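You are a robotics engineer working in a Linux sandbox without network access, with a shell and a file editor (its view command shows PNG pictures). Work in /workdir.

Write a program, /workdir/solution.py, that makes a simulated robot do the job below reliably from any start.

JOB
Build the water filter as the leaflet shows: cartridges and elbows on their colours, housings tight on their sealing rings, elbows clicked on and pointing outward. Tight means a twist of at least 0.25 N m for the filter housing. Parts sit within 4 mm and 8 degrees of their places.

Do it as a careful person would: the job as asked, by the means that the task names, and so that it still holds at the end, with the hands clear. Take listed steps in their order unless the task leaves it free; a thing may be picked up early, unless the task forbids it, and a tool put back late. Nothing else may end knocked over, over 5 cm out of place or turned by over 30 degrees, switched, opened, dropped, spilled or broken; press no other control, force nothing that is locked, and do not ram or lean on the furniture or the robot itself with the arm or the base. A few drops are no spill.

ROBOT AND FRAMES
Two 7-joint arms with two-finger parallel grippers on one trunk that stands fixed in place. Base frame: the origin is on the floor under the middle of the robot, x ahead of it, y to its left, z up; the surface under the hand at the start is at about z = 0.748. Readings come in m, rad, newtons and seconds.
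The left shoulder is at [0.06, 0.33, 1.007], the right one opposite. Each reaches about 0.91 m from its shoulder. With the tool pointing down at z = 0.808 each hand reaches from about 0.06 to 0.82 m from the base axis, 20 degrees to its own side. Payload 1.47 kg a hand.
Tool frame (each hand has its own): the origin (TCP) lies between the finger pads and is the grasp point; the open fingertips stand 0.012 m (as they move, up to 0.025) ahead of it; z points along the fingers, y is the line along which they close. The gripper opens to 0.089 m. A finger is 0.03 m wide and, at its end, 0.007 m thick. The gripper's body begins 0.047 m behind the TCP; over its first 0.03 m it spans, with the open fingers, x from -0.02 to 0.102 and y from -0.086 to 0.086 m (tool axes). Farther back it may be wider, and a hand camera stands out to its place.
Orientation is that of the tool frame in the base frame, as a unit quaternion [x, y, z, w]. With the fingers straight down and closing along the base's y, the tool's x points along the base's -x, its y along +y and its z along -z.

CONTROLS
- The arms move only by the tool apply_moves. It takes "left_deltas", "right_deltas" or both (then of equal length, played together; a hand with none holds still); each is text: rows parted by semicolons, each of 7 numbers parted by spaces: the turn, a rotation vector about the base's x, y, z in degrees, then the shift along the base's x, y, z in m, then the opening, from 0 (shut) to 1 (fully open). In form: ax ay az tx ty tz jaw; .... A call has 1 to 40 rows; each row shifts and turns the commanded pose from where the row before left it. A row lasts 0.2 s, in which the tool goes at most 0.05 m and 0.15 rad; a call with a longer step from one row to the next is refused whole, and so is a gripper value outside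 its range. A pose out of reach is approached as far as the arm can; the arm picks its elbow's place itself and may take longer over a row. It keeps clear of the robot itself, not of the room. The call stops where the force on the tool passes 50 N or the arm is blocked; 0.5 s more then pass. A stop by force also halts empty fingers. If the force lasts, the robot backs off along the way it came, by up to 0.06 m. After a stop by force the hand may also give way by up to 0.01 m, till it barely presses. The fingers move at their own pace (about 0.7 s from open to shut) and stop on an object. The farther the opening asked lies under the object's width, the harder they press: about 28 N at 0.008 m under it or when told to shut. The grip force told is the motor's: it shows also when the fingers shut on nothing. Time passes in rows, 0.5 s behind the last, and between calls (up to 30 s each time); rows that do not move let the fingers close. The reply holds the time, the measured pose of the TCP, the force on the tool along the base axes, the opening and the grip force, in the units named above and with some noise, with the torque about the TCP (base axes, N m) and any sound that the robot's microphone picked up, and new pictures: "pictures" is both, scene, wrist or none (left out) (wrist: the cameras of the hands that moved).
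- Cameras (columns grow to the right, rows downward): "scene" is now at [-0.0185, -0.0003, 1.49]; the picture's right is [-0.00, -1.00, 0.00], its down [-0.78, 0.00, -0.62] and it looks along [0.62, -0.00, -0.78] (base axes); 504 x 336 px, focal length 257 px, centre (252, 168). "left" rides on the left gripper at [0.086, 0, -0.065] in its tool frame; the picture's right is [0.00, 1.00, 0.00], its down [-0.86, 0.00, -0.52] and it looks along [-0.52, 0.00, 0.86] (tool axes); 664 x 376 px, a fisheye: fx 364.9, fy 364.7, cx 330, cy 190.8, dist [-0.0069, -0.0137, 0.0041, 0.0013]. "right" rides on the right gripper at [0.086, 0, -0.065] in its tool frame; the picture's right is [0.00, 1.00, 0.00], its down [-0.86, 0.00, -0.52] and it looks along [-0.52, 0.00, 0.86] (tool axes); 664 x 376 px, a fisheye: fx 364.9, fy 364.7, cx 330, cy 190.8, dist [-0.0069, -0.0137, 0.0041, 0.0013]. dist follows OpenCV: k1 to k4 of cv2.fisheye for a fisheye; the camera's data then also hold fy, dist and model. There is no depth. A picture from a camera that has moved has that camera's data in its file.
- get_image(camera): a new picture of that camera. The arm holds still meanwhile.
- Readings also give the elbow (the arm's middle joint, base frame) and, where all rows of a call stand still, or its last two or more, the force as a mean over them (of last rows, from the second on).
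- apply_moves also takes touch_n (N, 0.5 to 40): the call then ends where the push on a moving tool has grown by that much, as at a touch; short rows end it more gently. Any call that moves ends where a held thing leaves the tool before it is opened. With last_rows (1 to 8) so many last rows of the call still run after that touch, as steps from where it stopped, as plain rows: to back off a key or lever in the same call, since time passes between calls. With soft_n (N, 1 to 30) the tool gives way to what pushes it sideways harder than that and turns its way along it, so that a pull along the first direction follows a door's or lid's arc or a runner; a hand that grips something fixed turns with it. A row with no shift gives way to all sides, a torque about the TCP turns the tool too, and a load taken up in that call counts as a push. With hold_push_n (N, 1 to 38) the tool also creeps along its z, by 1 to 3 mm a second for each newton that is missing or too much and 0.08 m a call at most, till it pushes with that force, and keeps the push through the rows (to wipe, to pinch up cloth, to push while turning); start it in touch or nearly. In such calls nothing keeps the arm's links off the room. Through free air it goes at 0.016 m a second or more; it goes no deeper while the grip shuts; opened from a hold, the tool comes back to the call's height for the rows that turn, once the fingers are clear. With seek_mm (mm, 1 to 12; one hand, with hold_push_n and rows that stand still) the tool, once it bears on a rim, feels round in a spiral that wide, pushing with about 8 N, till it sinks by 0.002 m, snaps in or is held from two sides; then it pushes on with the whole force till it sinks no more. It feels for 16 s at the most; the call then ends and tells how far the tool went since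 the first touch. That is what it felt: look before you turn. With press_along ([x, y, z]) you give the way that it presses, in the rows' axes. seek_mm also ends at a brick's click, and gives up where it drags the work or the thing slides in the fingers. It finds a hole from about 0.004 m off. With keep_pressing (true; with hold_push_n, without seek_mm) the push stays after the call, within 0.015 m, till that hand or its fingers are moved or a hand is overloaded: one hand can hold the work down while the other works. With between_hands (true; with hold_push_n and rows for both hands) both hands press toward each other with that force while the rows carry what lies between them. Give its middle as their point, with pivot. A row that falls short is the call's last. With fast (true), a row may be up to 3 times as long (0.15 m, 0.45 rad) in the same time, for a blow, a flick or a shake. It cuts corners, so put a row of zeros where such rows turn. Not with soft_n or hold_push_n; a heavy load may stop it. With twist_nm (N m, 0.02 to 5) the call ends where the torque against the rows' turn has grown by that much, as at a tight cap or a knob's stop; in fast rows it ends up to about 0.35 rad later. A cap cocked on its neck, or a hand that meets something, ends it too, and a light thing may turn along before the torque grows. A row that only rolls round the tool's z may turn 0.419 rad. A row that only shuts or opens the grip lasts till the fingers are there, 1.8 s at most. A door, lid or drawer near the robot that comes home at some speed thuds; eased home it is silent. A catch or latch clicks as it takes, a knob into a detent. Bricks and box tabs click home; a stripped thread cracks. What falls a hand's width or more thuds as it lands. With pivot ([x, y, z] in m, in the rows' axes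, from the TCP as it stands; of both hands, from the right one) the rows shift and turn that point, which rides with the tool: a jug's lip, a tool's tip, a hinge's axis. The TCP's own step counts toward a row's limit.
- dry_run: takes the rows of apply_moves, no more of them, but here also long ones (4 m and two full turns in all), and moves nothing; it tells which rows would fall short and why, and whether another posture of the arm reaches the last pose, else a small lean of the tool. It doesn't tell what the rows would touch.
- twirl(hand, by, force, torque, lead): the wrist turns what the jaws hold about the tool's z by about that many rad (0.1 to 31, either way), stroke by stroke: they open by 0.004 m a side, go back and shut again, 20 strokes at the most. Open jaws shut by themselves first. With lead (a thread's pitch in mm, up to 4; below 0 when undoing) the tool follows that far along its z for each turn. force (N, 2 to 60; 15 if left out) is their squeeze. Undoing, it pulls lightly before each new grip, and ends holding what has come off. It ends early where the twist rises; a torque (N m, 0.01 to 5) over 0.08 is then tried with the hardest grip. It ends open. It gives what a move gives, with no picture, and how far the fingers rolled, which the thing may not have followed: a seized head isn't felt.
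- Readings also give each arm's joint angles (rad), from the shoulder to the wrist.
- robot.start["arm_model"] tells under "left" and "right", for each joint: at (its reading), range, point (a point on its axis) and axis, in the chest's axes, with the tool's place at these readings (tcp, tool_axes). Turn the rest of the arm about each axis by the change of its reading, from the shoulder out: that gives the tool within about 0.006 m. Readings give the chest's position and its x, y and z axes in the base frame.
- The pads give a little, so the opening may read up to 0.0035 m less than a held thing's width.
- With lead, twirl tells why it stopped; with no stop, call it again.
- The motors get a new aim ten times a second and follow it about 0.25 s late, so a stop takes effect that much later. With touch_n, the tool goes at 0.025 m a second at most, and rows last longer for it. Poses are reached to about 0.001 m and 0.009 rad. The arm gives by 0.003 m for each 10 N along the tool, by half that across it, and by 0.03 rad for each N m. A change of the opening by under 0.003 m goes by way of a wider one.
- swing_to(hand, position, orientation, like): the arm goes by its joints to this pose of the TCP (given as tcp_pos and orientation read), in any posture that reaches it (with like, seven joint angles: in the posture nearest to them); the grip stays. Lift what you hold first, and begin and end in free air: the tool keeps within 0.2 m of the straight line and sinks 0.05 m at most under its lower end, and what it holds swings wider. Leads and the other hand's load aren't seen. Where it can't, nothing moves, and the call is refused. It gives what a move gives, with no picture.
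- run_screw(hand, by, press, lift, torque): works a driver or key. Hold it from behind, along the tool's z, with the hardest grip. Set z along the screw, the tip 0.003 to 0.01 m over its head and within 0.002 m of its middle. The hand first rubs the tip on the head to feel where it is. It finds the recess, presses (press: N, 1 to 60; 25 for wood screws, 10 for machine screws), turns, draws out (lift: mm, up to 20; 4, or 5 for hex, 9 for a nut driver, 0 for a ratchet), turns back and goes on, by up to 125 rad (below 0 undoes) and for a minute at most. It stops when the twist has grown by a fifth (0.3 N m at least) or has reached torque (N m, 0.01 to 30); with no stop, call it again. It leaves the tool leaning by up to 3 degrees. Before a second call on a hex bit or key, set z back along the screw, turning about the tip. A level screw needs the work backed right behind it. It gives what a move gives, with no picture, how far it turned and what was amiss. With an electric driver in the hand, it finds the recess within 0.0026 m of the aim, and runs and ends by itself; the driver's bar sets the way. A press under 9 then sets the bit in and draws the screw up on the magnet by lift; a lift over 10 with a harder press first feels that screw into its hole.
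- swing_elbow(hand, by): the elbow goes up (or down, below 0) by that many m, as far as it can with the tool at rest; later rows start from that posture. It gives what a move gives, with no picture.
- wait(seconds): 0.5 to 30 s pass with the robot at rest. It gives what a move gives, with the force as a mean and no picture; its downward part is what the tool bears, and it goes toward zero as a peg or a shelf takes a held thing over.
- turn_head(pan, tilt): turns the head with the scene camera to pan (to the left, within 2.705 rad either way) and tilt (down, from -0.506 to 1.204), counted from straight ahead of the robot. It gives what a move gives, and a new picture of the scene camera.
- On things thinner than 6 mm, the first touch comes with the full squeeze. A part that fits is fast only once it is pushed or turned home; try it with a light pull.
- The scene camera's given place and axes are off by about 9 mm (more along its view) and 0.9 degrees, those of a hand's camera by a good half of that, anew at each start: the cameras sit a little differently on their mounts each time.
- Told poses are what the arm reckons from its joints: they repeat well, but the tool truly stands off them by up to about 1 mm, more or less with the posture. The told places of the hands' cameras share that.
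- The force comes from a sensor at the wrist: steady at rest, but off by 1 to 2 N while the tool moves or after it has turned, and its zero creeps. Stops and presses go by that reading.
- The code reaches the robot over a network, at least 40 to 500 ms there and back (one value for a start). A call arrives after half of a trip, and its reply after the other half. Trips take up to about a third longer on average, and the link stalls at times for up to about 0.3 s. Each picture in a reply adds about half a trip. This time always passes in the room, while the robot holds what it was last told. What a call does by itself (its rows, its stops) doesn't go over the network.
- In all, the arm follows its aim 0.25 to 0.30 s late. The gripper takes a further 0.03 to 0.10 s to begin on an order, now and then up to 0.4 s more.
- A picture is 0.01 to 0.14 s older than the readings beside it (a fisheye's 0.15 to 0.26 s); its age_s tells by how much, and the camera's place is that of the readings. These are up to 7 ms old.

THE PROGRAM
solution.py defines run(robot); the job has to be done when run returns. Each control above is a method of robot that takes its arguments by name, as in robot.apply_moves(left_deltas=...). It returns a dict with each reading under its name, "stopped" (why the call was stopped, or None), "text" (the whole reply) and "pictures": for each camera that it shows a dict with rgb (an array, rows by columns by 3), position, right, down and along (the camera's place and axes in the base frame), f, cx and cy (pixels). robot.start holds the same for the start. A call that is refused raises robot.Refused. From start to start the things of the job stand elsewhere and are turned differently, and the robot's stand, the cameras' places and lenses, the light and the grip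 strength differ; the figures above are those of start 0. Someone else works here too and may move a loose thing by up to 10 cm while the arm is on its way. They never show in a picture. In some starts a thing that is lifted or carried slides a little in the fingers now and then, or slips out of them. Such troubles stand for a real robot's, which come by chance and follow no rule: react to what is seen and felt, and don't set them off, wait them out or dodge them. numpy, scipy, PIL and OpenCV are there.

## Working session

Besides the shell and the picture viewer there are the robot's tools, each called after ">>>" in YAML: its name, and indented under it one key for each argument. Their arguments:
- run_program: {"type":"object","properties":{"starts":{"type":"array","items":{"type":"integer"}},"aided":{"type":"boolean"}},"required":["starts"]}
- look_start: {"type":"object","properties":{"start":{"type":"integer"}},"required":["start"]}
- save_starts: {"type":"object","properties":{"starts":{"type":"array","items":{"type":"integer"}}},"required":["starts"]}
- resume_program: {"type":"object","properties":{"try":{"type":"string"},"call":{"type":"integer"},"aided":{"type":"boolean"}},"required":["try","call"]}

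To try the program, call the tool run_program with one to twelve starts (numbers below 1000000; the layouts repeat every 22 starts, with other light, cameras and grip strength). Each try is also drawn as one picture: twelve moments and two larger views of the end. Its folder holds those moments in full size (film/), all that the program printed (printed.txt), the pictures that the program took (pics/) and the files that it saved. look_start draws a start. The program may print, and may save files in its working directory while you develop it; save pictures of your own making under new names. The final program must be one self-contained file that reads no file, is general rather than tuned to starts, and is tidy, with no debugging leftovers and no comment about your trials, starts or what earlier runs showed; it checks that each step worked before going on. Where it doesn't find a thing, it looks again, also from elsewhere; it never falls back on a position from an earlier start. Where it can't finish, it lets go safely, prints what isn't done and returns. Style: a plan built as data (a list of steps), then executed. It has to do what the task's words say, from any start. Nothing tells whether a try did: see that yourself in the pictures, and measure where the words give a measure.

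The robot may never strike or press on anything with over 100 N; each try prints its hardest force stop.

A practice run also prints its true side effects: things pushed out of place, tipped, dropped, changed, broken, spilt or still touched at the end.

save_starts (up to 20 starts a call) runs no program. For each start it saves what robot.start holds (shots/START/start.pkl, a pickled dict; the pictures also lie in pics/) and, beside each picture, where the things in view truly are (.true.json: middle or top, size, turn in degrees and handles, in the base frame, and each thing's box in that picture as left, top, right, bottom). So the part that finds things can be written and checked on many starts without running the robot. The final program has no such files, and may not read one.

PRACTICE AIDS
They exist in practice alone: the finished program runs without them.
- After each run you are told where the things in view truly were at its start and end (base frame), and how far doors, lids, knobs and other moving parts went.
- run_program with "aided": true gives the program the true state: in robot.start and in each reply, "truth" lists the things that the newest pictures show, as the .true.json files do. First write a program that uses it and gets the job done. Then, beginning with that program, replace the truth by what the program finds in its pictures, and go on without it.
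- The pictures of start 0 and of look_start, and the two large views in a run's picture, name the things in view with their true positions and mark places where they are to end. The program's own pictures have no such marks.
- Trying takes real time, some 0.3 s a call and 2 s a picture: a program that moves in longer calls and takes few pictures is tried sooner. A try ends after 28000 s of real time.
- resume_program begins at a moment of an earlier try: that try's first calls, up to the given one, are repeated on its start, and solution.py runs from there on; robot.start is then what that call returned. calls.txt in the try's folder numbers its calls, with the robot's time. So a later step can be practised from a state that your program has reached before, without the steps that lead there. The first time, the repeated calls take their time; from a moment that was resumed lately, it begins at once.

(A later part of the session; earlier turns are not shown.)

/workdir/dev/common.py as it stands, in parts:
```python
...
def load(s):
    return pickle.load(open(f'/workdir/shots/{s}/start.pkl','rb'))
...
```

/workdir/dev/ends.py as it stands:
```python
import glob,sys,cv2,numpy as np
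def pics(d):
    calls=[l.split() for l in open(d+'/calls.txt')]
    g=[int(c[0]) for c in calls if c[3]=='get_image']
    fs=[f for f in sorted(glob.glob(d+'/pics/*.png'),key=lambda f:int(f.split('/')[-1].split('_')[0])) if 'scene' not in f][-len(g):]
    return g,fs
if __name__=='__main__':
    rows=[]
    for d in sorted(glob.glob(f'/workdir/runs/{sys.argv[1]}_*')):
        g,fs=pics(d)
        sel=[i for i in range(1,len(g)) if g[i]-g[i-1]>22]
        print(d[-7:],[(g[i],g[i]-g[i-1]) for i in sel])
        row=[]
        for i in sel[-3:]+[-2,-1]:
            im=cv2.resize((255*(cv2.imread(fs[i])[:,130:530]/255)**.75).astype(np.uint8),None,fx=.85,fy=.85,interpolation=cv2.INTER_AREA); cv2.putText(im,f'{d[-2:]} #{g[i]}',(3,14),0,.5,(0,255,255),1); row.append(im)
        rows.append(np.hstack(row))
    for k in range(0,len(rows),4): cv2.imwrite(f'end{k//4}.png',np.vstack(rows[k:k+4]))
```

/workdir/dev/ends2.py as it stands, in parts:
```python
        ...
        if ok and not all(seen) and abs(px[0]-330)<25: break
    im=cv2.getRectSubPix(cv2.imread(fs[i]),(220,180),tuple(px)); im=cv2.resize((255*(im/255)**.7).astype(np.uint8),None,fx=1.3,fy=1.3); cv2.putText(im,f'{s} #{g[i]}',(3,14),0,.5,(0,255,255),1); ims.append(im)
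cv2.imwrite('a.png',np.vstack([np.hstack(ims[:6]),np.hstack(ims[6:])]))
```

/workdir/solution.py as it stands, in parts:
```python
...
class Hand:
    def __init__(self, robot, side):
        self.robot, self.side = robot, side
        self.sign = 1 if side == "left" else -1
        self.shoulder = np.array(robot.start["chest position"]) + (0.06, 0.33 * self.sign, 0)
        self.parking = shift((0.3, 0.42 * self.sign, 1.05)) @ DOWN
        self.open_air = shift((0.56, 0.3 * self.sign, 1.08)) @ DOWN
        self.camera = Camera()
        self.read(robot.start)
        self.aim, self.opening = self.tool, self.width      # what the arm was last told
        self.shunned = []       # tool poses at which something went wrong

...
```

>>> run_program:
  starts: [70,71,72,73,74,75,76,77,78,79,80,81]
  aided: false

```text
start 70: the program ran to its end; ended at 1258 s after 439 calls; force stops 0; side effects: none; picture: runs/038_start70/film.png
truly, at the start (base frame, m): filter base middle [0.717, 0.095, 0.79], turned -90.0 degrees; sealing ring middle [0.571, 0.184, 0.77], turned -90.0 degrees; white filter cartridge middle [0.47, 0.08, 0.788], turned -41.0 degrees; sealing ring middle [0.572, 0.094, 0.77], turned -90.0 degrees; black filter cartridge middle [0.876, 0.392, 0.766], turned 93.0 degrees; sealing ring middle [0.572, 0.004, 0.77], turned -90.0 degrees; blue filter cartridge middle [0.665, 0.305, 0.8], turned -45.0 degrees; filter housing middle [0.709, -0.276, 0.797], turned 6.0 degrees; filter housing middle [0.734, -0.156, 0.809], turned 94.0 degrees; filter housing middle [0.556, -0.136, 0.809], turned -130.0 degrees; red elbow connector middle [0.814, 0.09, 0.776], turned 124.0 degrees; blue elbow connector middle [0.525, 0.342, 0.776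], turned 128.0 degrees
truly, at the end (base frame, m): filter base middle [0.712, 0.091, 0.79], turned -91.0 degrees; sealing ring middle [0.726, 0.178, 0.798], turned -160.0 degrees; white filter cartridge middle [0.726, 0.178, 0.836], turned -22.0 degrees; black filter cartridge middle [0.724, 0.09, 0.836], turned 33.0 degrees; blue filter cartridge middle [0.722, 0.002, 0.836], turned 16.0 degrees; filter housing middle [0.722, 0.002, 0.85], turned 57.0 degrees; filter housing middle [0.724, 0.09, 0.85], turned 158.0 degrees; filter housing middle [0.726, 0.178, 0.85], turned -57.0 degrees; red elbow connector middle [0.697, 0.242, 0.816], turned -91.0 degrees; blue elbow connector middle [0.691, -0.06, 0.816], turned -91.0 degrees
screw on the housing at the blue neck: the housing met something on its way over the cartridge
screw on the housing at the blue neck: the right hand stopped in row 8 (right hand): the held thing left the tool; the commanded pose is now the measured one
The water filter is built.

start 71: the program ran to its end; ended at 1220 s after 391 calls; force stops 0; side effects: none; picture: runs/038_start71/film.png
truly, at the start (base frame, m): filter base middle [0.672, 0.017, 0.79], turned -89.0 degrees; sealing ring middle [0.526, 0.105, 0.77], turned -89.0 degrees; white filter cartridge middle [0.422, 0.161, 0.788], turned -122.0 degrees; sealing ring middle [0.527, 0.015, 0.77], turned -89.0 degrees; black filter cartridge middle [0.604, 0.307, 0.8], turned 117.0 degrees; sealing ring middle [0.528, -0.075, 0.77], turned -89.0 degrees; blue filter cartridge middle [0.757, 0.221, 0.8], turned 179.0 degrees; filter housing middle [0.69, -0.393, 0.778], turned 8.0 degrees; filter housing middle [0.424, -0.216, 0.777], turned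 -95.0 degrees; filter housing middle [0.576, -0.258, 0.809], turned -133.0 degrees; red elbow connector middle [0.43, -0.078, 0.764], turned -49.0 degrees; blue elbow connector middle [0.742, 0.393, 0.764], turned -164.0 degrees
truly, at the end (base frame, m): filter base middle [0.673, 0.017, 0.79], turned -89.0 degrees; sealing ring middle [0.684, 0.105, 0.798], turned -168.0 degrees; white filter cartridge middle [0.684, 0.105, 0.836], turned -152.0 degrees; sealing ring middle [0.685, 0.016, 0.798], turned -168.0 degrees; black filter cartridge middle [0.685, 0.017, 0.836], turned 8.0 degrees; blue filter cartridge middle [0.686, -0.072, 0.836], turned 79.0 degrees; filter housing middle [0.686, -0.071, 0.85], turned 49.0 degrees; filter housing middle [0.684, 0.105, 0.85], turned -39.0 degrees; filter housing middle [0.685, 0.017, 0.85], turned -58.0 degrees; red elbow connector middle [0.654, 0.168, 0.816], turned -89.0 degrees; blue elbow connector middle [0.656, -0.135, 0.815], turned -90.0 degrees
The water filter is built.

start 72: the program ran to its end; ended at 1394 s after 441 calls; force stops 0; side effects: none; picture: runs/038_start72/film.png
truly, at the start (base frame, m): filter base middle [0.675, 0.014, 0.79], turned -90.0 degrees; sealing ring middle [0.53, 0.104, 0.77], turned -90.0 degrees; white filter cartridge middle [0.583, 0.235, 0.8], turned 28.0 degrees; sealing ring middle [0.53, 0.014, 0.77], turned -90.0 degrees; black filter cartridge middle [0.419, 0.222, 0.765], turned 92.0 degrees; sealing ring middle [0.53, -0.076, 0.77], turned -90.0 degrees; blue filter cartridge middle [0.487, 0.314, 0.8], turned 48.0 degrees; filter housing middle [0.419, -0.262, 0.777], turned 86.0 degrees; filter housing middle [0.81, -0.352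, 0.777], turned 45.0 degrees; filter housing middle [0.414, -0.062, 0.797], turned -152.0 degrees; red elbow connector middle [0.427, 0.022, 0.764], turned -139.0 degrees; blue elbow connector middle [0.453, 0.151, 0.757], turned 88.0 degrees; green draining board middle [0.625, 0.014, 0.758], turned -90.0 degrees
truly, at the end (base frame, m): filter base middle [0.674, 0.014, 0.79], turned -90.0 degrees; sealing ring middle [0.686, 0.102, 0.798], turned -162.0 degrees; white filter cartridge middle [0.686, 0.102, 0.836], turned -96.0 degrees; sealing ring middle [0.686, 0.014, 0.798], turned -169.0 degrees; black filter cartridge middle [0.686, 0.014, 0.836], turned -64.0 degrees; blue filter cartridge middle [0.686, -0.074, 0.836], turned -31.0 degrees; filter housing middle [0.687, -0.074, 0.85], turned 123.0 degrees; filter housing middle [0.686, 0.102, 0.85], turned 67.0 degrees; filter housing middle [0.686, 0.014, 0.85], turned 144.0 degrees; red elbow connector middle [0.656, 0.166, 0.816], turned -90.0 degrees; blue elbow connector middle [0.657, -0.137, 0.816], turned -90.0 degrees
slip on the white cartridge at the white neck: the left hand stopped in row 10 (left hand): the held thing left the tool; the commanded pose is now the measured one
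slip on the blue cartridge at the blue neck: the left hand stopped in row 13 (left hand): the held thing left the tool; the commanded pose is now the measured one
screw on the housing at the white neck: the right hand stopped in row 8 (right hand): the held thing left the tool; the commanded pose is now the measured one
The water filter is built.

start 73: the program ran to its end; ended at 1198 s after 383 calls; force stops 0; side effects: none; picture: runs/038_start73/film.png
truly, at the start (base frame, m): filter base middle [0.67, -0.06, 0.79], turned -90.0 degrees; sealing ring middle [0.525, 0.03, 0.77], turned -90.0 degrees; white filter cartridge middle [0.5, 0.221, 0.8], turned 45.0 degrees; sealing ring middle [0.525, -0.06, 0.77], turned -90.0 degrees; black filter cartridge middle [0.608, 0.302, 0.788], turned -67.0 degrees; sealing ring middle [0.525, -0.15, 0.77], turned -90.0 degrees; blue filter cartridge middle [0.525, 0.108, 0.8], turned -69.0 degrees; filter housing middle [0.54, -0.376, 0.809], turned 57.0 degrees; filter housing middle [0.403, -0.26, 0.777], turned -85.0 degrees; filter housing middle [0.823, -0.389, 0.777], turned -109.0 degrees; red elbow connector middle [0.646, -0.271, 0.776], turned -77.0 degrees; blue elbow connector middle [0.44, -0.104, 0.764], turned 17.0 degrees; green draining board middle [0.62, -0.06, 0.758], turned -90.0 degrees
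truly, at the end (base frame, m): filter base middle [0.668, -0.06, 0.79], turned -90.0 degrees; sealing ring middle [0.68, 0.028, 0.798], turned -80.0 degrees; white filter cartridge middle [0.68, 0.027, 0.836], turned 45.0 degrees; sealing ring middle [0.68, -0.06, 0.798], turned -119.0 degrees; black filter cartridge middle [0.68, -0.06, 0.836], turned -58.0 degrees; blue filter cartridge middle [0.68, -0.148, 0.836], turned -103.0 degrees; filter housing middle [0.68, 0.028, 0.85], turned 141.0 degrees; filter housing middle [0.68, -0.06, 0.85], turned 51.0 degrees; filter housing middle [0.68, -0.148, 0.85], turned -82.0 degrees; red elbow connector middle [0.65, 0.091, 0.816], turned -90.0 degrees; blue elbow connector middle [0.65, -0.212, 0.816], turned -90.0 degrees
slip on the blue cartridge at the blue neck: the right hand stopped in row 8 (right hand): the held thing left the tool; the commanded pose is now the measured one
screw on the housing at the black neck: the right hand stopped in row 8 (right hand): the held thing left the tool; the commanded pose is now the measured one
The water filter is built.

start 74: the program ran to its end; ended at 1244 s after 421 calls; force stops 0; side effects: none; picture: runs/038_start74/film.png
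truly, at the start (base frame, m): filter base middle [0.681, 0.04, 0.79], turned -90.0 degrees; sealing ring middle [0.536, 0.129, 0.77], turned -90.0 degrees; white filter cartridge middle [0.421, 0.161, 0.765], turned -90.0 degrees; sealing ring middle [0.536, 0.039, 0.77], turned -90.0 degrees; black filter cartridge middle [0.662, 0.299, 0.8], turned 170.0 degrees; sealing ring middle [0.536, -0.051, 0.77], turned -90.0 degrees; blue filter cartridge middle [0.536, 0.334, 0.8], turned 86.0 degrees; filter housing middle [0.538, -0.195, 0.809], turned -11.0 degrees; filter housing middle [0.723, -0.371, 0.777], turned 175.0 degrees; filter housing middle [0.613, -0.34, 0.777], turned 0.0 degrees; red elbow connector middle [0.442, -0.058, 0.764], turned 26.0 degrees; blue elbow connector middle [0.514, 0.268, 0.776], turned 173.0 degrees; green draining board middle [0.631, 0.039, 0.758], turned -90.0 degrees
truly, at the end (base frame, m): filter base middle [0.679, 0.04, 0.79], turned -89.0 degrees; white filter cartridge middle [0.691, 0.127, 0.836], turned 167.0 degrees; sealing ring middle [0.691, 0.127, 0.798], turned -159.0 degrees; black filter cartridge middle [0.692, 0.04, 0.836], turned 179.0 degrees; sealing ring middle [0.691, 0.04, 0.798], turned -169.0 degrees; blue filter cartridge middle [0.692, -0.048, 0.836], turned 7.0 degrees; filter housing middle [0.691, 0.04, 0.85], turned 73.0 degrees; filter housing middle [0.693, -0.048, 0.85], turned -34.0 degrees; filter housing middle [0.69, 0.128, 0.85], turned -7.0 degrees; red elbow connector middle [0.66, 0.191, 0.815], turned -89.0 degrees; blue elbow connector middle [0.663, -0.112, 0.815], turned -89.0 degrees
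slip on the ring at the white neck: the ring was not seen home on its place
slip on the ring at the white neck: the left arm fell short of a pose
The water filter is built.

start 75: the program ran to its end; ended at 1104 s after 348 calls; force stops 0; side effects: none; picture: runs/038_start75/film.png
truly, at the start (base frame, m): filter base middle [0.67, 0.14, 0.79], turned -90.0 degrees; sealing ring middle [0.525, 0.23, 0.77], turned -90.0 degrees; white filter cartridge middle [0.601, 0.425, 0.8], turned 159.0 degrees; sealing ring middle [0.525, 0.14, 0.77], turned -90.0 degrees; black filter cartridge middle [0.622, 0.514, 0.788], turned 104.0 degrees; sealing ring middle [0.525, 0.05, 0.77], turned -90.0 degrees; blue filter cartridge middle [0.767, 0.036, 0.8], turned 160.0 degrees; filter housing middle [0.564, -0.121, 0.809], turned 4.0 degrees; filter housing middle [0.681, -0.126, 0.809], turned 73.0 degrees; filter housing middle [0.401, -0.137, 0.777], turned 89.0 degrees; red elbow connector middle [0.483, -0.029, 0.776], turned 75.0 degrees; blue elbow connector middle [0.447, 0.264, 0.764], turned 84.0 degrees; green draining board middle [0.62, 0.14, 0.758], turned -90.0 degrees
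truly, at the end (base frame, m): filter base middle [0.67, 0.141, 0.79], turned -90.0 degrees; white filter cartridge middle [0.682, 0.228, 0.836], turned 47.0 degrees; sealing ring middle [0.682, 0.141, 0.798], turned -160.0 degrees; black filter cartridge middle [0.682, 0.14, 0.836], turned 93.0 degrees; sealing ring middle [0.682, 0.053, 0.798], turned -170.0 degrees; blue filter cartridge middle [0.682, 0.053, 0.836], turned 100.0 degrees; filter housing middle [0.682, 0.229, 0.85], turned 68.0 degrees; filter housing middle [0.682, 0.141, 0.85], turned 127.0 degrees; filter housing middle [0.682, 0.053, 0.85], turned -79.0 degrees; red elbow connector middle [0.652, 0.292, 0.815], turned -90.0 degrees; blue elbow connector middle [0.652, -0.011, 0.815], turned -90.0 degrees
The water filter is built.

start 76: the program ran to its end; ended at 1109 s after 366 calls; force stops 0; side effects: none; picture: runs/038_start76/film.png
truly, at the start (base frame, m): filter base middle [0.67, 0.09, 0.79], turned -90.0 degrees; sealing ring middle [0.525, 0.18, 0.77], turned -90.0 degrees; white filter cartridge middle [0.492, 0.361, 0.8], turned -97.0 degrees; sealing ring middle [0.525, 0.09, 0.77], turned -90.0 degrees; black filter cartridge middle [0.435, 0.298, 0.788], turned 148.0 degrees; sealing ring middle [0.525, 0.0, 0.77], turned -90.0 degrees; blue filter cartridge middle [0.574, 0.332, 0.8], turned -160.0 degrees; filter housing middle [0.437, 0.054, 0.797], turned -45.0 degrees; filter housing middle [0.484, -0.191, 0.809], turned -169.0 degrees; filter housing middle [0.725, -0.132, 0.809], turned -90.0 degrees; red elbow connector middle [0.575, -0.264, 0.757], turned 2.0 degrees; blue elbow connector middle [0.538, 0.437, 0.757], turned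 -171.0 degrees; green draining board middle [0.62, 0.09, 0.758], turned -90.0 degrees
truly, at the end (base frame, m): filter base middle [0.669, 0.09, 0.79], turned -90.0 degrees; sealing ring middle [0.681, 0.178, 0.798], turned -159.0 degrees; white filter cartridge middle [0.681, 0.179, 0.836], turned -69.0 degrees; black filter cartridge middle [0.681, 0.091, 0.836], turned -131.0 degrees; blue filter cartridge middle [0.682, 0.002, 0.836], turned -159.0 degrees; filter housing middle [0.681, 0.178, 0.85], turned -11.0 degrees; filter housing middle [0.682, 0.002, 0.85], turned -105.0 degrees; filter housing middle [0.681, 0.09, 0.85], turned -17.0 degrees; red elbow connector middle [0.65, 0.242, 0.815], turned -90.0 degrees; blue elbow connector middle [0.652, -0.061, 0.816], turned -90.0 degrees
The water filter is built.

start 77: the program ran to its end; ended at 1157 s after 375 calls; force stops 0; side effects: none; picture: runs/038_start77/film.png
truly, at the start (base frame, m): filter base middle [0.67, 0.04, 0.79], turned -90.0 degrees; sealing ring middle [0.525, 0.13, 0.77], turned -90.0 degrees; white filter cartridge middle [0.636, 0.344, 0.8], turned -21.0 degrees; sealing ring middle [0.525, 0.04, 0.77], turned -90.0 degrees; black filter cartridge middle [0.828, 0.348, 0.765], turned -90.0 degrees; sealing ring middle [0.525, -0.05, 0.77], turned -90.0 degrees; blue filter cartridge middle [0.55, 0.34, 0.8], turned 135.0 degrees; filter housing middle [0.426, -0.057, 0.797], turned -173.0 degrees; filter housing middle [0.493, -0.164, 0.809], turned 169.0 degrees; filter housing middle [0.725, -0.182, 0.809], turned -90.0 degrees; red elbow connector middle [0.754, -0.309, 0.757], turned 9.0 degrees; blue elbow connector middle [0.463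, 0.071, 0.764], turned 14.0 degrees; green draining board middle [0.62, 0.04, 0.758], turned -90.0 degrees
truly, at the end (base frame, m): filter base middle [0.67, 0.04, 0.79], turned -90.0 degrees; sealing ring middle [0.682, 0.129, 0.798], turned -160.0 degrees; white filter cartridge middle [0.682, 0.128, 0.836], turned -82.0 degrees; black filter cartridge middle [0.682, 0.04, 0.836], turned 95.0 degrees; blue filter cartridge middle [0.683, -0.048, 0.836], turned 56.0 degrees; filter housing middle [0.682, 0.128, 0.85], turned -110.0 degrees; filter housing middle [0.683, -0.048, 0.85], turned -146.0 degrees; filter housing middle [0.682, 0.04, 0.85], turned 6.0 degrees; red elbow connector middle [0.652, 0.192, 0.816], turned -90.0 degrees; blue elbow connector middle [0.653, -0.111, 0.816], turned -89.0 degrees
click on the red elbow at the red spigot: the red elbow did not let the fingers get round it
The water filter is built.

start 78: the program ran to its end; ended at 1291 s after 399 calls; force stops 0; side effects: none; picture: runs/038_start78/film.png
truly, at the start (base frame, m): filter base middle [0.67, 0.09, 0.79], turned -90.0 degrees; sealing ring middle [0.525, 0.18, 0.77], turned -90.0 degrees; white filter cartridge middle [0.623, 0.384, 0.8], turned 47.0 degrees; sealing ring middle [0.525, 0.09, 0.77], turned -90.0 degrees; black filter cartridge middle [0.442, 0.235, 0.788], turned 104.0 degrees; sealing ring middle [0.525, 0.0, 0.77], turned -90.0 degrees; blue filter cartridge middle [0.388, 0.293, 0.766], turned 93.0 degrees; filter housing middle [0.415, 0.038, 0.797], turned -84.0 degrees; filter housing middle [0.583, -0.159, 0.809], turned -19.0 degrees; filter housing middle [0.753, -0.132, 0.809], turned -94.0 degrees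; red elbow connector middle [0.722, -0.238, 0.776], turned -8.0 degrees; blue elbow connector middle [0.703, 0.463, 0.764], turned 150.0 degrees; green draining board middle [0.62, 0.09, 0.758], turned -90.0 degrees
truly, at the end (base frame, m): filter base middle [0.668, 0.09, 0.79], turned -90.0 degrees; sealing ring middle [0.68, 0.178, 0.798], turned -159.0 degrees; white filter cartridge middle [0.68, 0.178, 0.836], turned 138.0 degrees; sealing ring middle [0.68, 0.091, 0.798], turned -170.0 degrees; black filter cartridge middle [0.681, 0.09, 0.836], turned -166.0 degrees; blue filter cartridge middle [0.68, 0.002, 0.836], turned -107.0 degrees; filter housing middle [0.68, 0.178, 0.85], turned -10.0 degrees; filter housing middle [0.68, 0.002, 0.85], turned 45.0 degrees; filter housing middle [0.68, 0.09, 0.85], turned -39.0 degrees; red elbow connector middle [0.65, 0.242, 0.815], turned -90.0 degrees; blue elbow connector middle [0.65, -0.061, 0.816], turned -90.0 degrees
click on the red elbow at the red spigot: the red elbow cannot be gripped where it is
slip on the ring at the blue neck: the ring was not seen home on its place
slip on the ring at the blue neck: the right hand stopped in row 4 (right hand): the held thing left the tool; the commanded pose is now the measured one
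The water filter is built.

start 79: the program ran to its end; ended at 1236 s after 422 calls; force stops 0; side effects: none; picture: runs/038_start79/film.png
truly, at the start (base frame, m): filter base middle [0.72, 0.04, 0.79], turned -90.0 degrees; sealing ring middle [0.575, 0.13, 0.77], turned -90.0 degrees; white filter cartridge middle [0.466, 0.22, 0.788], turned 75.0 degrees; sealing ring middle [0.575, 0.04, 0.77], turned -90.0 degrees; black filter cartridge middle [0.496, 0.307, 0.788], turned 43.0 degrees; sealing ring middle [0.575, -0.05, 0.77], turned -90.0 degrees; blue filter cartridge middle [0.765, 0.398, 0.788], turned 33.0 degrees; filter housing middle [0.584, -0.265, 0.809], turned -50.0 degrees; filter housing middle [0.446, -0.11, 0.777], turned -85.0 degrees; filter housing middle [0.601, -0.177, 0.809], turned 176.0 degrees; red elbow connector middle [0.477, 0.119, 0.764], turned -93.0 degrees; blue elbow connector middle [0.732, 0.274, 0.776], turned 169.0 degrees; green draining board middle [0.67, 0.04, 0.758], turned -90.0 degrees
truly, at the end (base frame, m): filter base middle [0.72, 0.04, 0.79], turned -90.0 degrees; sealing ring middle [0.732, 0.127, 0.798], turned -160.0 degrees; white filter cartridge middle [0.732, 0.128, 0.836], turned 15.0 degrees; sealing ring middle [0.731, 0.04, 0.798], turned -110.0 degrees; black filter cartridge middle [0.732, 0.04, 0.836], turned 33.0 degrees; blue filter cartridge middle [0.732, -0.048, 0.836], turned 22.0 degrees; filter housing middle [0.731, -0.048, 0.85], turned 24.0 degrees; filter housing middle [0.732, 0.128, 0.85], turned -82.0 degrees; filter housing middle [0.732, 0.04, 0.85], turned 131.0 degrees; red elbow connector middle [0.702, 0.191, 0.816], turned -90.0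 degrees; blue elbow connector middle [0.701, -0.112, 0.815], turned -90.0 degrees
click on the blue elbow at the blue spigot: the blue elbow was not seen where it was expected
The water filter is built.

start 80: the program ran to its end; ended at 1192 s after 405 calls; force stops 0; side effects: none; picture: runs/038_start80/film.png
truly, at the start (base frame, m): filter base middle [0.711, 0.046, 0.79], turned -91.0 degrees; sealing ring middle [0.568, 0.139, 0.77], turned -91.0 degrees; white filter cartridge middle [0.556, 0.279, 0.8], turned 56.0 degrees; sealing ring middle [0.566, 0.049, 0.77], turned -91.0 degrees; black filter cartridge middle [0.681, 0.345, 0.8], turned 179.0 degrees; sealing ring middle [0.565, -0.041, 0.77], turned -91.0 degrees; blue filter cartridge middle [0.791, 0.251, 0.8], turned -46.0 degrees; filter housing middle [0.543, -0.262, 0.809], turned -5.0 degrees; filter housing middle [0.574, -0.152, 0.809], turned 150.0 degrees; filter housing middle [0.648, -0.251, 0.809], turned -68.0 degrees; red elbow connector middle [0.669, -0.182, 0.776], turned -169.0 degrees; blue elbow connector middle [0.506, 0.333, 0.764], turned -36.0 degrees
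truly, at the end (base frame, m): filter base middle [0.711, 0.047, 0.79], turned -91.0 degrees; sealing ring middle [0.724, 0.134, 0.798], turned -161.0 degrees; white filter cartridge middle [0.724, 0.134, 0.836], turned 55.0 degrees; sealing ring middle [0.723, 0.047, 0.798], turned -111.0 degrees; black filter cartridge middle [0.723, 0.046, 0.836], turned -141.0 degrees; blue filter cartridge middle [0.722, -0.042, 0.836], turned -77.0 degrees; filter housing middle [0.722, -0.042, 0.85], turned 29.0 degrees; filter housing middle [0.723, 0.046, 0.85], turned -118.0 degrees; filter housing middle [0.724, 0.134, 0.85], turned -20.0 degrees; red elbow connector middle [0.694, 0.198, 0.816], turned -91.0 degrees; blue elbow connector middle [0.691, -0.105, 0.816], turned -92.0 degrees
click on the red elbow at the red spigot: the red elbow did not let the fingers get round it
The water filter is built.

start 81: the program ran to its end; ended at 1301 s after 402 calls; force stops 0; side effects: none; picture: runs/038_start81/film.png
truly, at the start (base frame, m): filter base middle [0.669, 0.018, 0.79], turned -91.0 degrees; sealing ring middle [0.526, 0.11, 0.77], turned -91.0 degrees; white filter cartridge middle [0.424, 0.1, 0.788], turned -16.0 degrees; sealing ring middle [0.524, 0.02, 0.77], turned -91.0 degrees; black filter cartridge middle [0.647, 0.291, 0.8], turned -48.0 degrees; sealing ring middle [0.523, -0.07, 0.77], turned -91.0 degrees; blue filter cartridge middle [0.479, 0.277, 0.8], turned -23.0 degrees; filter housing middle [0.534, -0.369, 0.777], turned -178.0 degrees; filter housing middle [0.723, -0.299, 0.809], turned -4.0 degrees; filter housing middle [0.646, -0.213, 0.809], turned 179.0 degrees; red elbow connector middle [0.467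, -0.192, 0.776], turned -60.0 degrees; blue elbow connector middle [0.575, 0.321, 0.776], turned -120.0 degrees; green draining board middle [0.619, 0.018, 0.758], turned -91.0 degrees
truly, at the end (base frame, m): filter base middle [0.669, 0.018, 0.79], turned -91.0 degrees; sealing ring middle [0.683, 0.105, 0.798], turned -122.0 degrees; white filter cartridge middle [0.682, 0.105, 0.836], turned 44.0 degrees; sealing ring middle [0.68, 0.018, 0.798], turned -112.0 degrees; black filter cartridge middle [0.681, 0.018, 0.836], turned -159.0 degrees; blue filter cartridge middle [0.68, -0.07, 0.836], turned -95.0 degrees; filter housing middle [0.679, -0.07, 0.85], turned 41.0 degrees; filter housing middle [0.682, 0.106, 0.85], turned 99.0 degrees; filter housing middle [0.681, 0.018, 0.85], turned -98.0 degrees; red elbow connector middle [0.653, 0.17, 0.816], turned -91.0 degrees; blue elbow connector middle [0.648, -0.133, 0.815], turned -91.0 degrees
click on the blue elbow at the blue spigot: the blue elbow was not seen home on its place
click on the blue elbow at the blue spigot: the blue elbow was not made out between the fingers
click on the blue elbow at the blue spigot: the blue elbow was not seen where it was expected
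click on the blue elbow at the blue spigot: the blue elbow was not seen where it was expected
screw on the housing at the blue neck: the right hand stopped in row 8 (right hand): the held thing left the tool; the commanded pose is now the measured one
The water filter is built.
```

```bash
cd /workdir; cmp solution.py dev/final_v2.py && cmp solution.py runs/038_start81/solution.py && echo "solution is v2"; grep -o "^SETBACK.*row [0-9]*.*left the tool" runs/0[23]*/log.txt | sed -E 's/runs.(.*).log.txt.*row ([0-9]+).*/\1:\2/' | tr '\n' ' '; cd dev; cat > ends3.py <<'E'
from ends import *
import json
P={70:(.727,.094),71:(.685,.017),72:(.686,.014),73:(.68,-.06),74:(.691,.04),75:(.682,.141),76:(.681,.09),77:(.682,.04),78:(.68,.09),79:(.732,.04),80:(.723,.046),81:(.681,.018)}
tiles=[]
def lab(im,t): im=(255*(im/255)**.7).astype(np.uint8); cv2.putText(im,t,(3,14),0,.45,(0,0,255),1); return im
for s,p in P.items():
    g,fs=pics(f'/workdir/runs/038_start{s}')
    first=[i for i in range(1,len(g)) if g[i]-g[i-1]>22][0]; seen=[]
    for i in range(first-1,0,-1):
        j=json.load(open(fs[i][:-4]+'.json')); v=np.array([j['right'],j['down'],j['along']])@(np.r_[p,.8]-j['position'])
        r=np.hypot(*v[:2]); px=v[:2]/r*np.arctan2(r,v[2])*j['f']+(j['cx'],j['cy'])
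        ok=np.linalg.norm(v)<.25 and 70<px[0]<594 and 60<px[1]<300; seen.append(ok)
        if ok and not all(seen) and abs(px[0]-330)<25: break
    end=[lab(cv2.resize(cv2.imread(fs[k])[100:330,215:455],(190,180),interpolation=cv2.INTER_AREA),f'{s} end') for k in (-2,-1)]
    tiles.append(np.hstack([end[0],lab(cv2.getRectSubPix(cv2.imread(fs[i]),(170,180),tuple(px)),f'{s} #{g[i]}'),end[1]]))
cv2.imwrite('a.png',np.vstack([np.hstack(tiles[k:k+3]) for k in range(0,12,3)]))
E
python ends3.py
```

```text
solution is v2
024_start24:8 024_start24:8 024_start30:31 024_start36:8 024_start36:15 030_start36:3 030_start36:3 031_start36:22 031_start36:26 031_start38:9 031_start39:40 031_start39:15 031_start45:10 034_start48:9 034_start48:8 
```

View /workdir/dev/a.png

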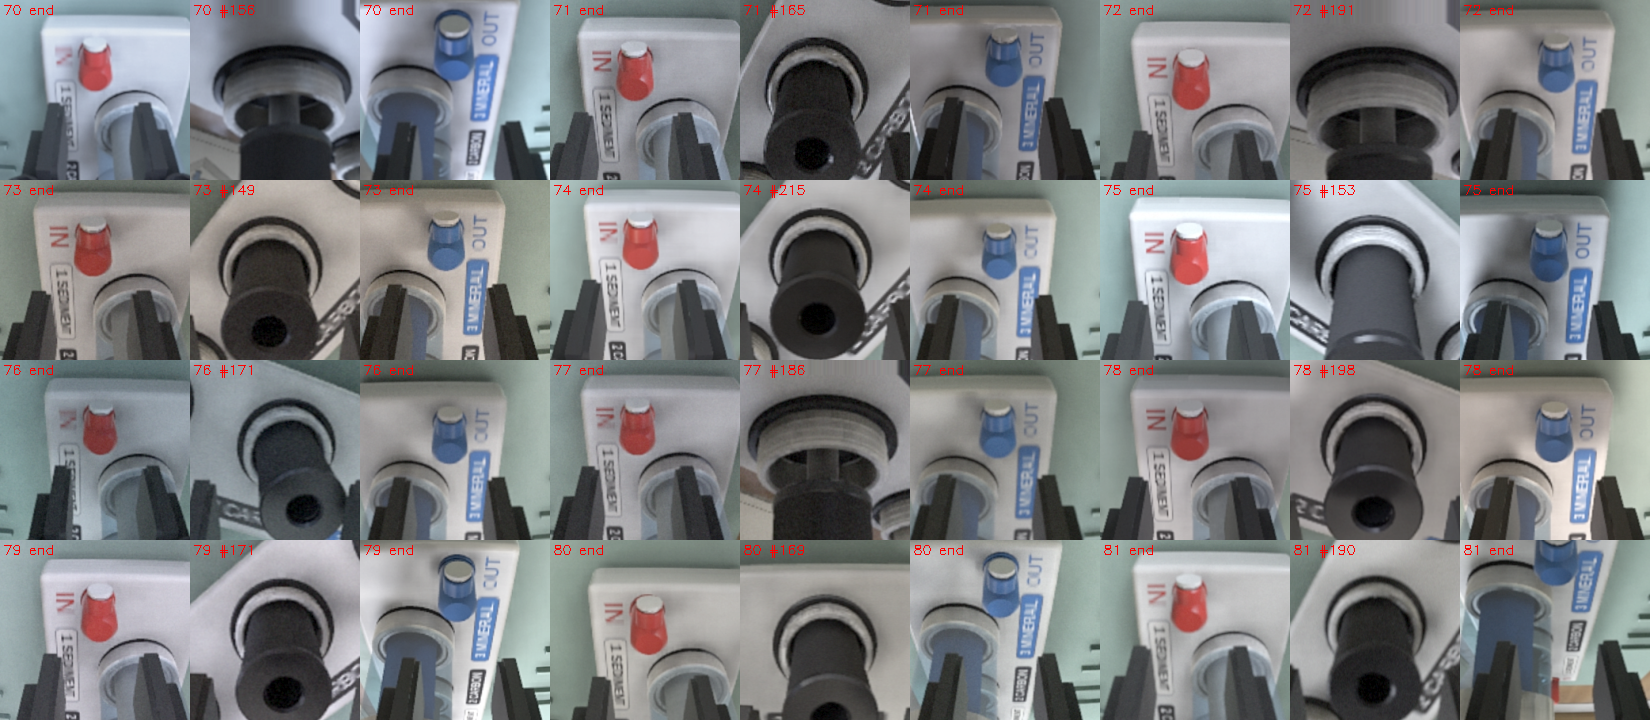

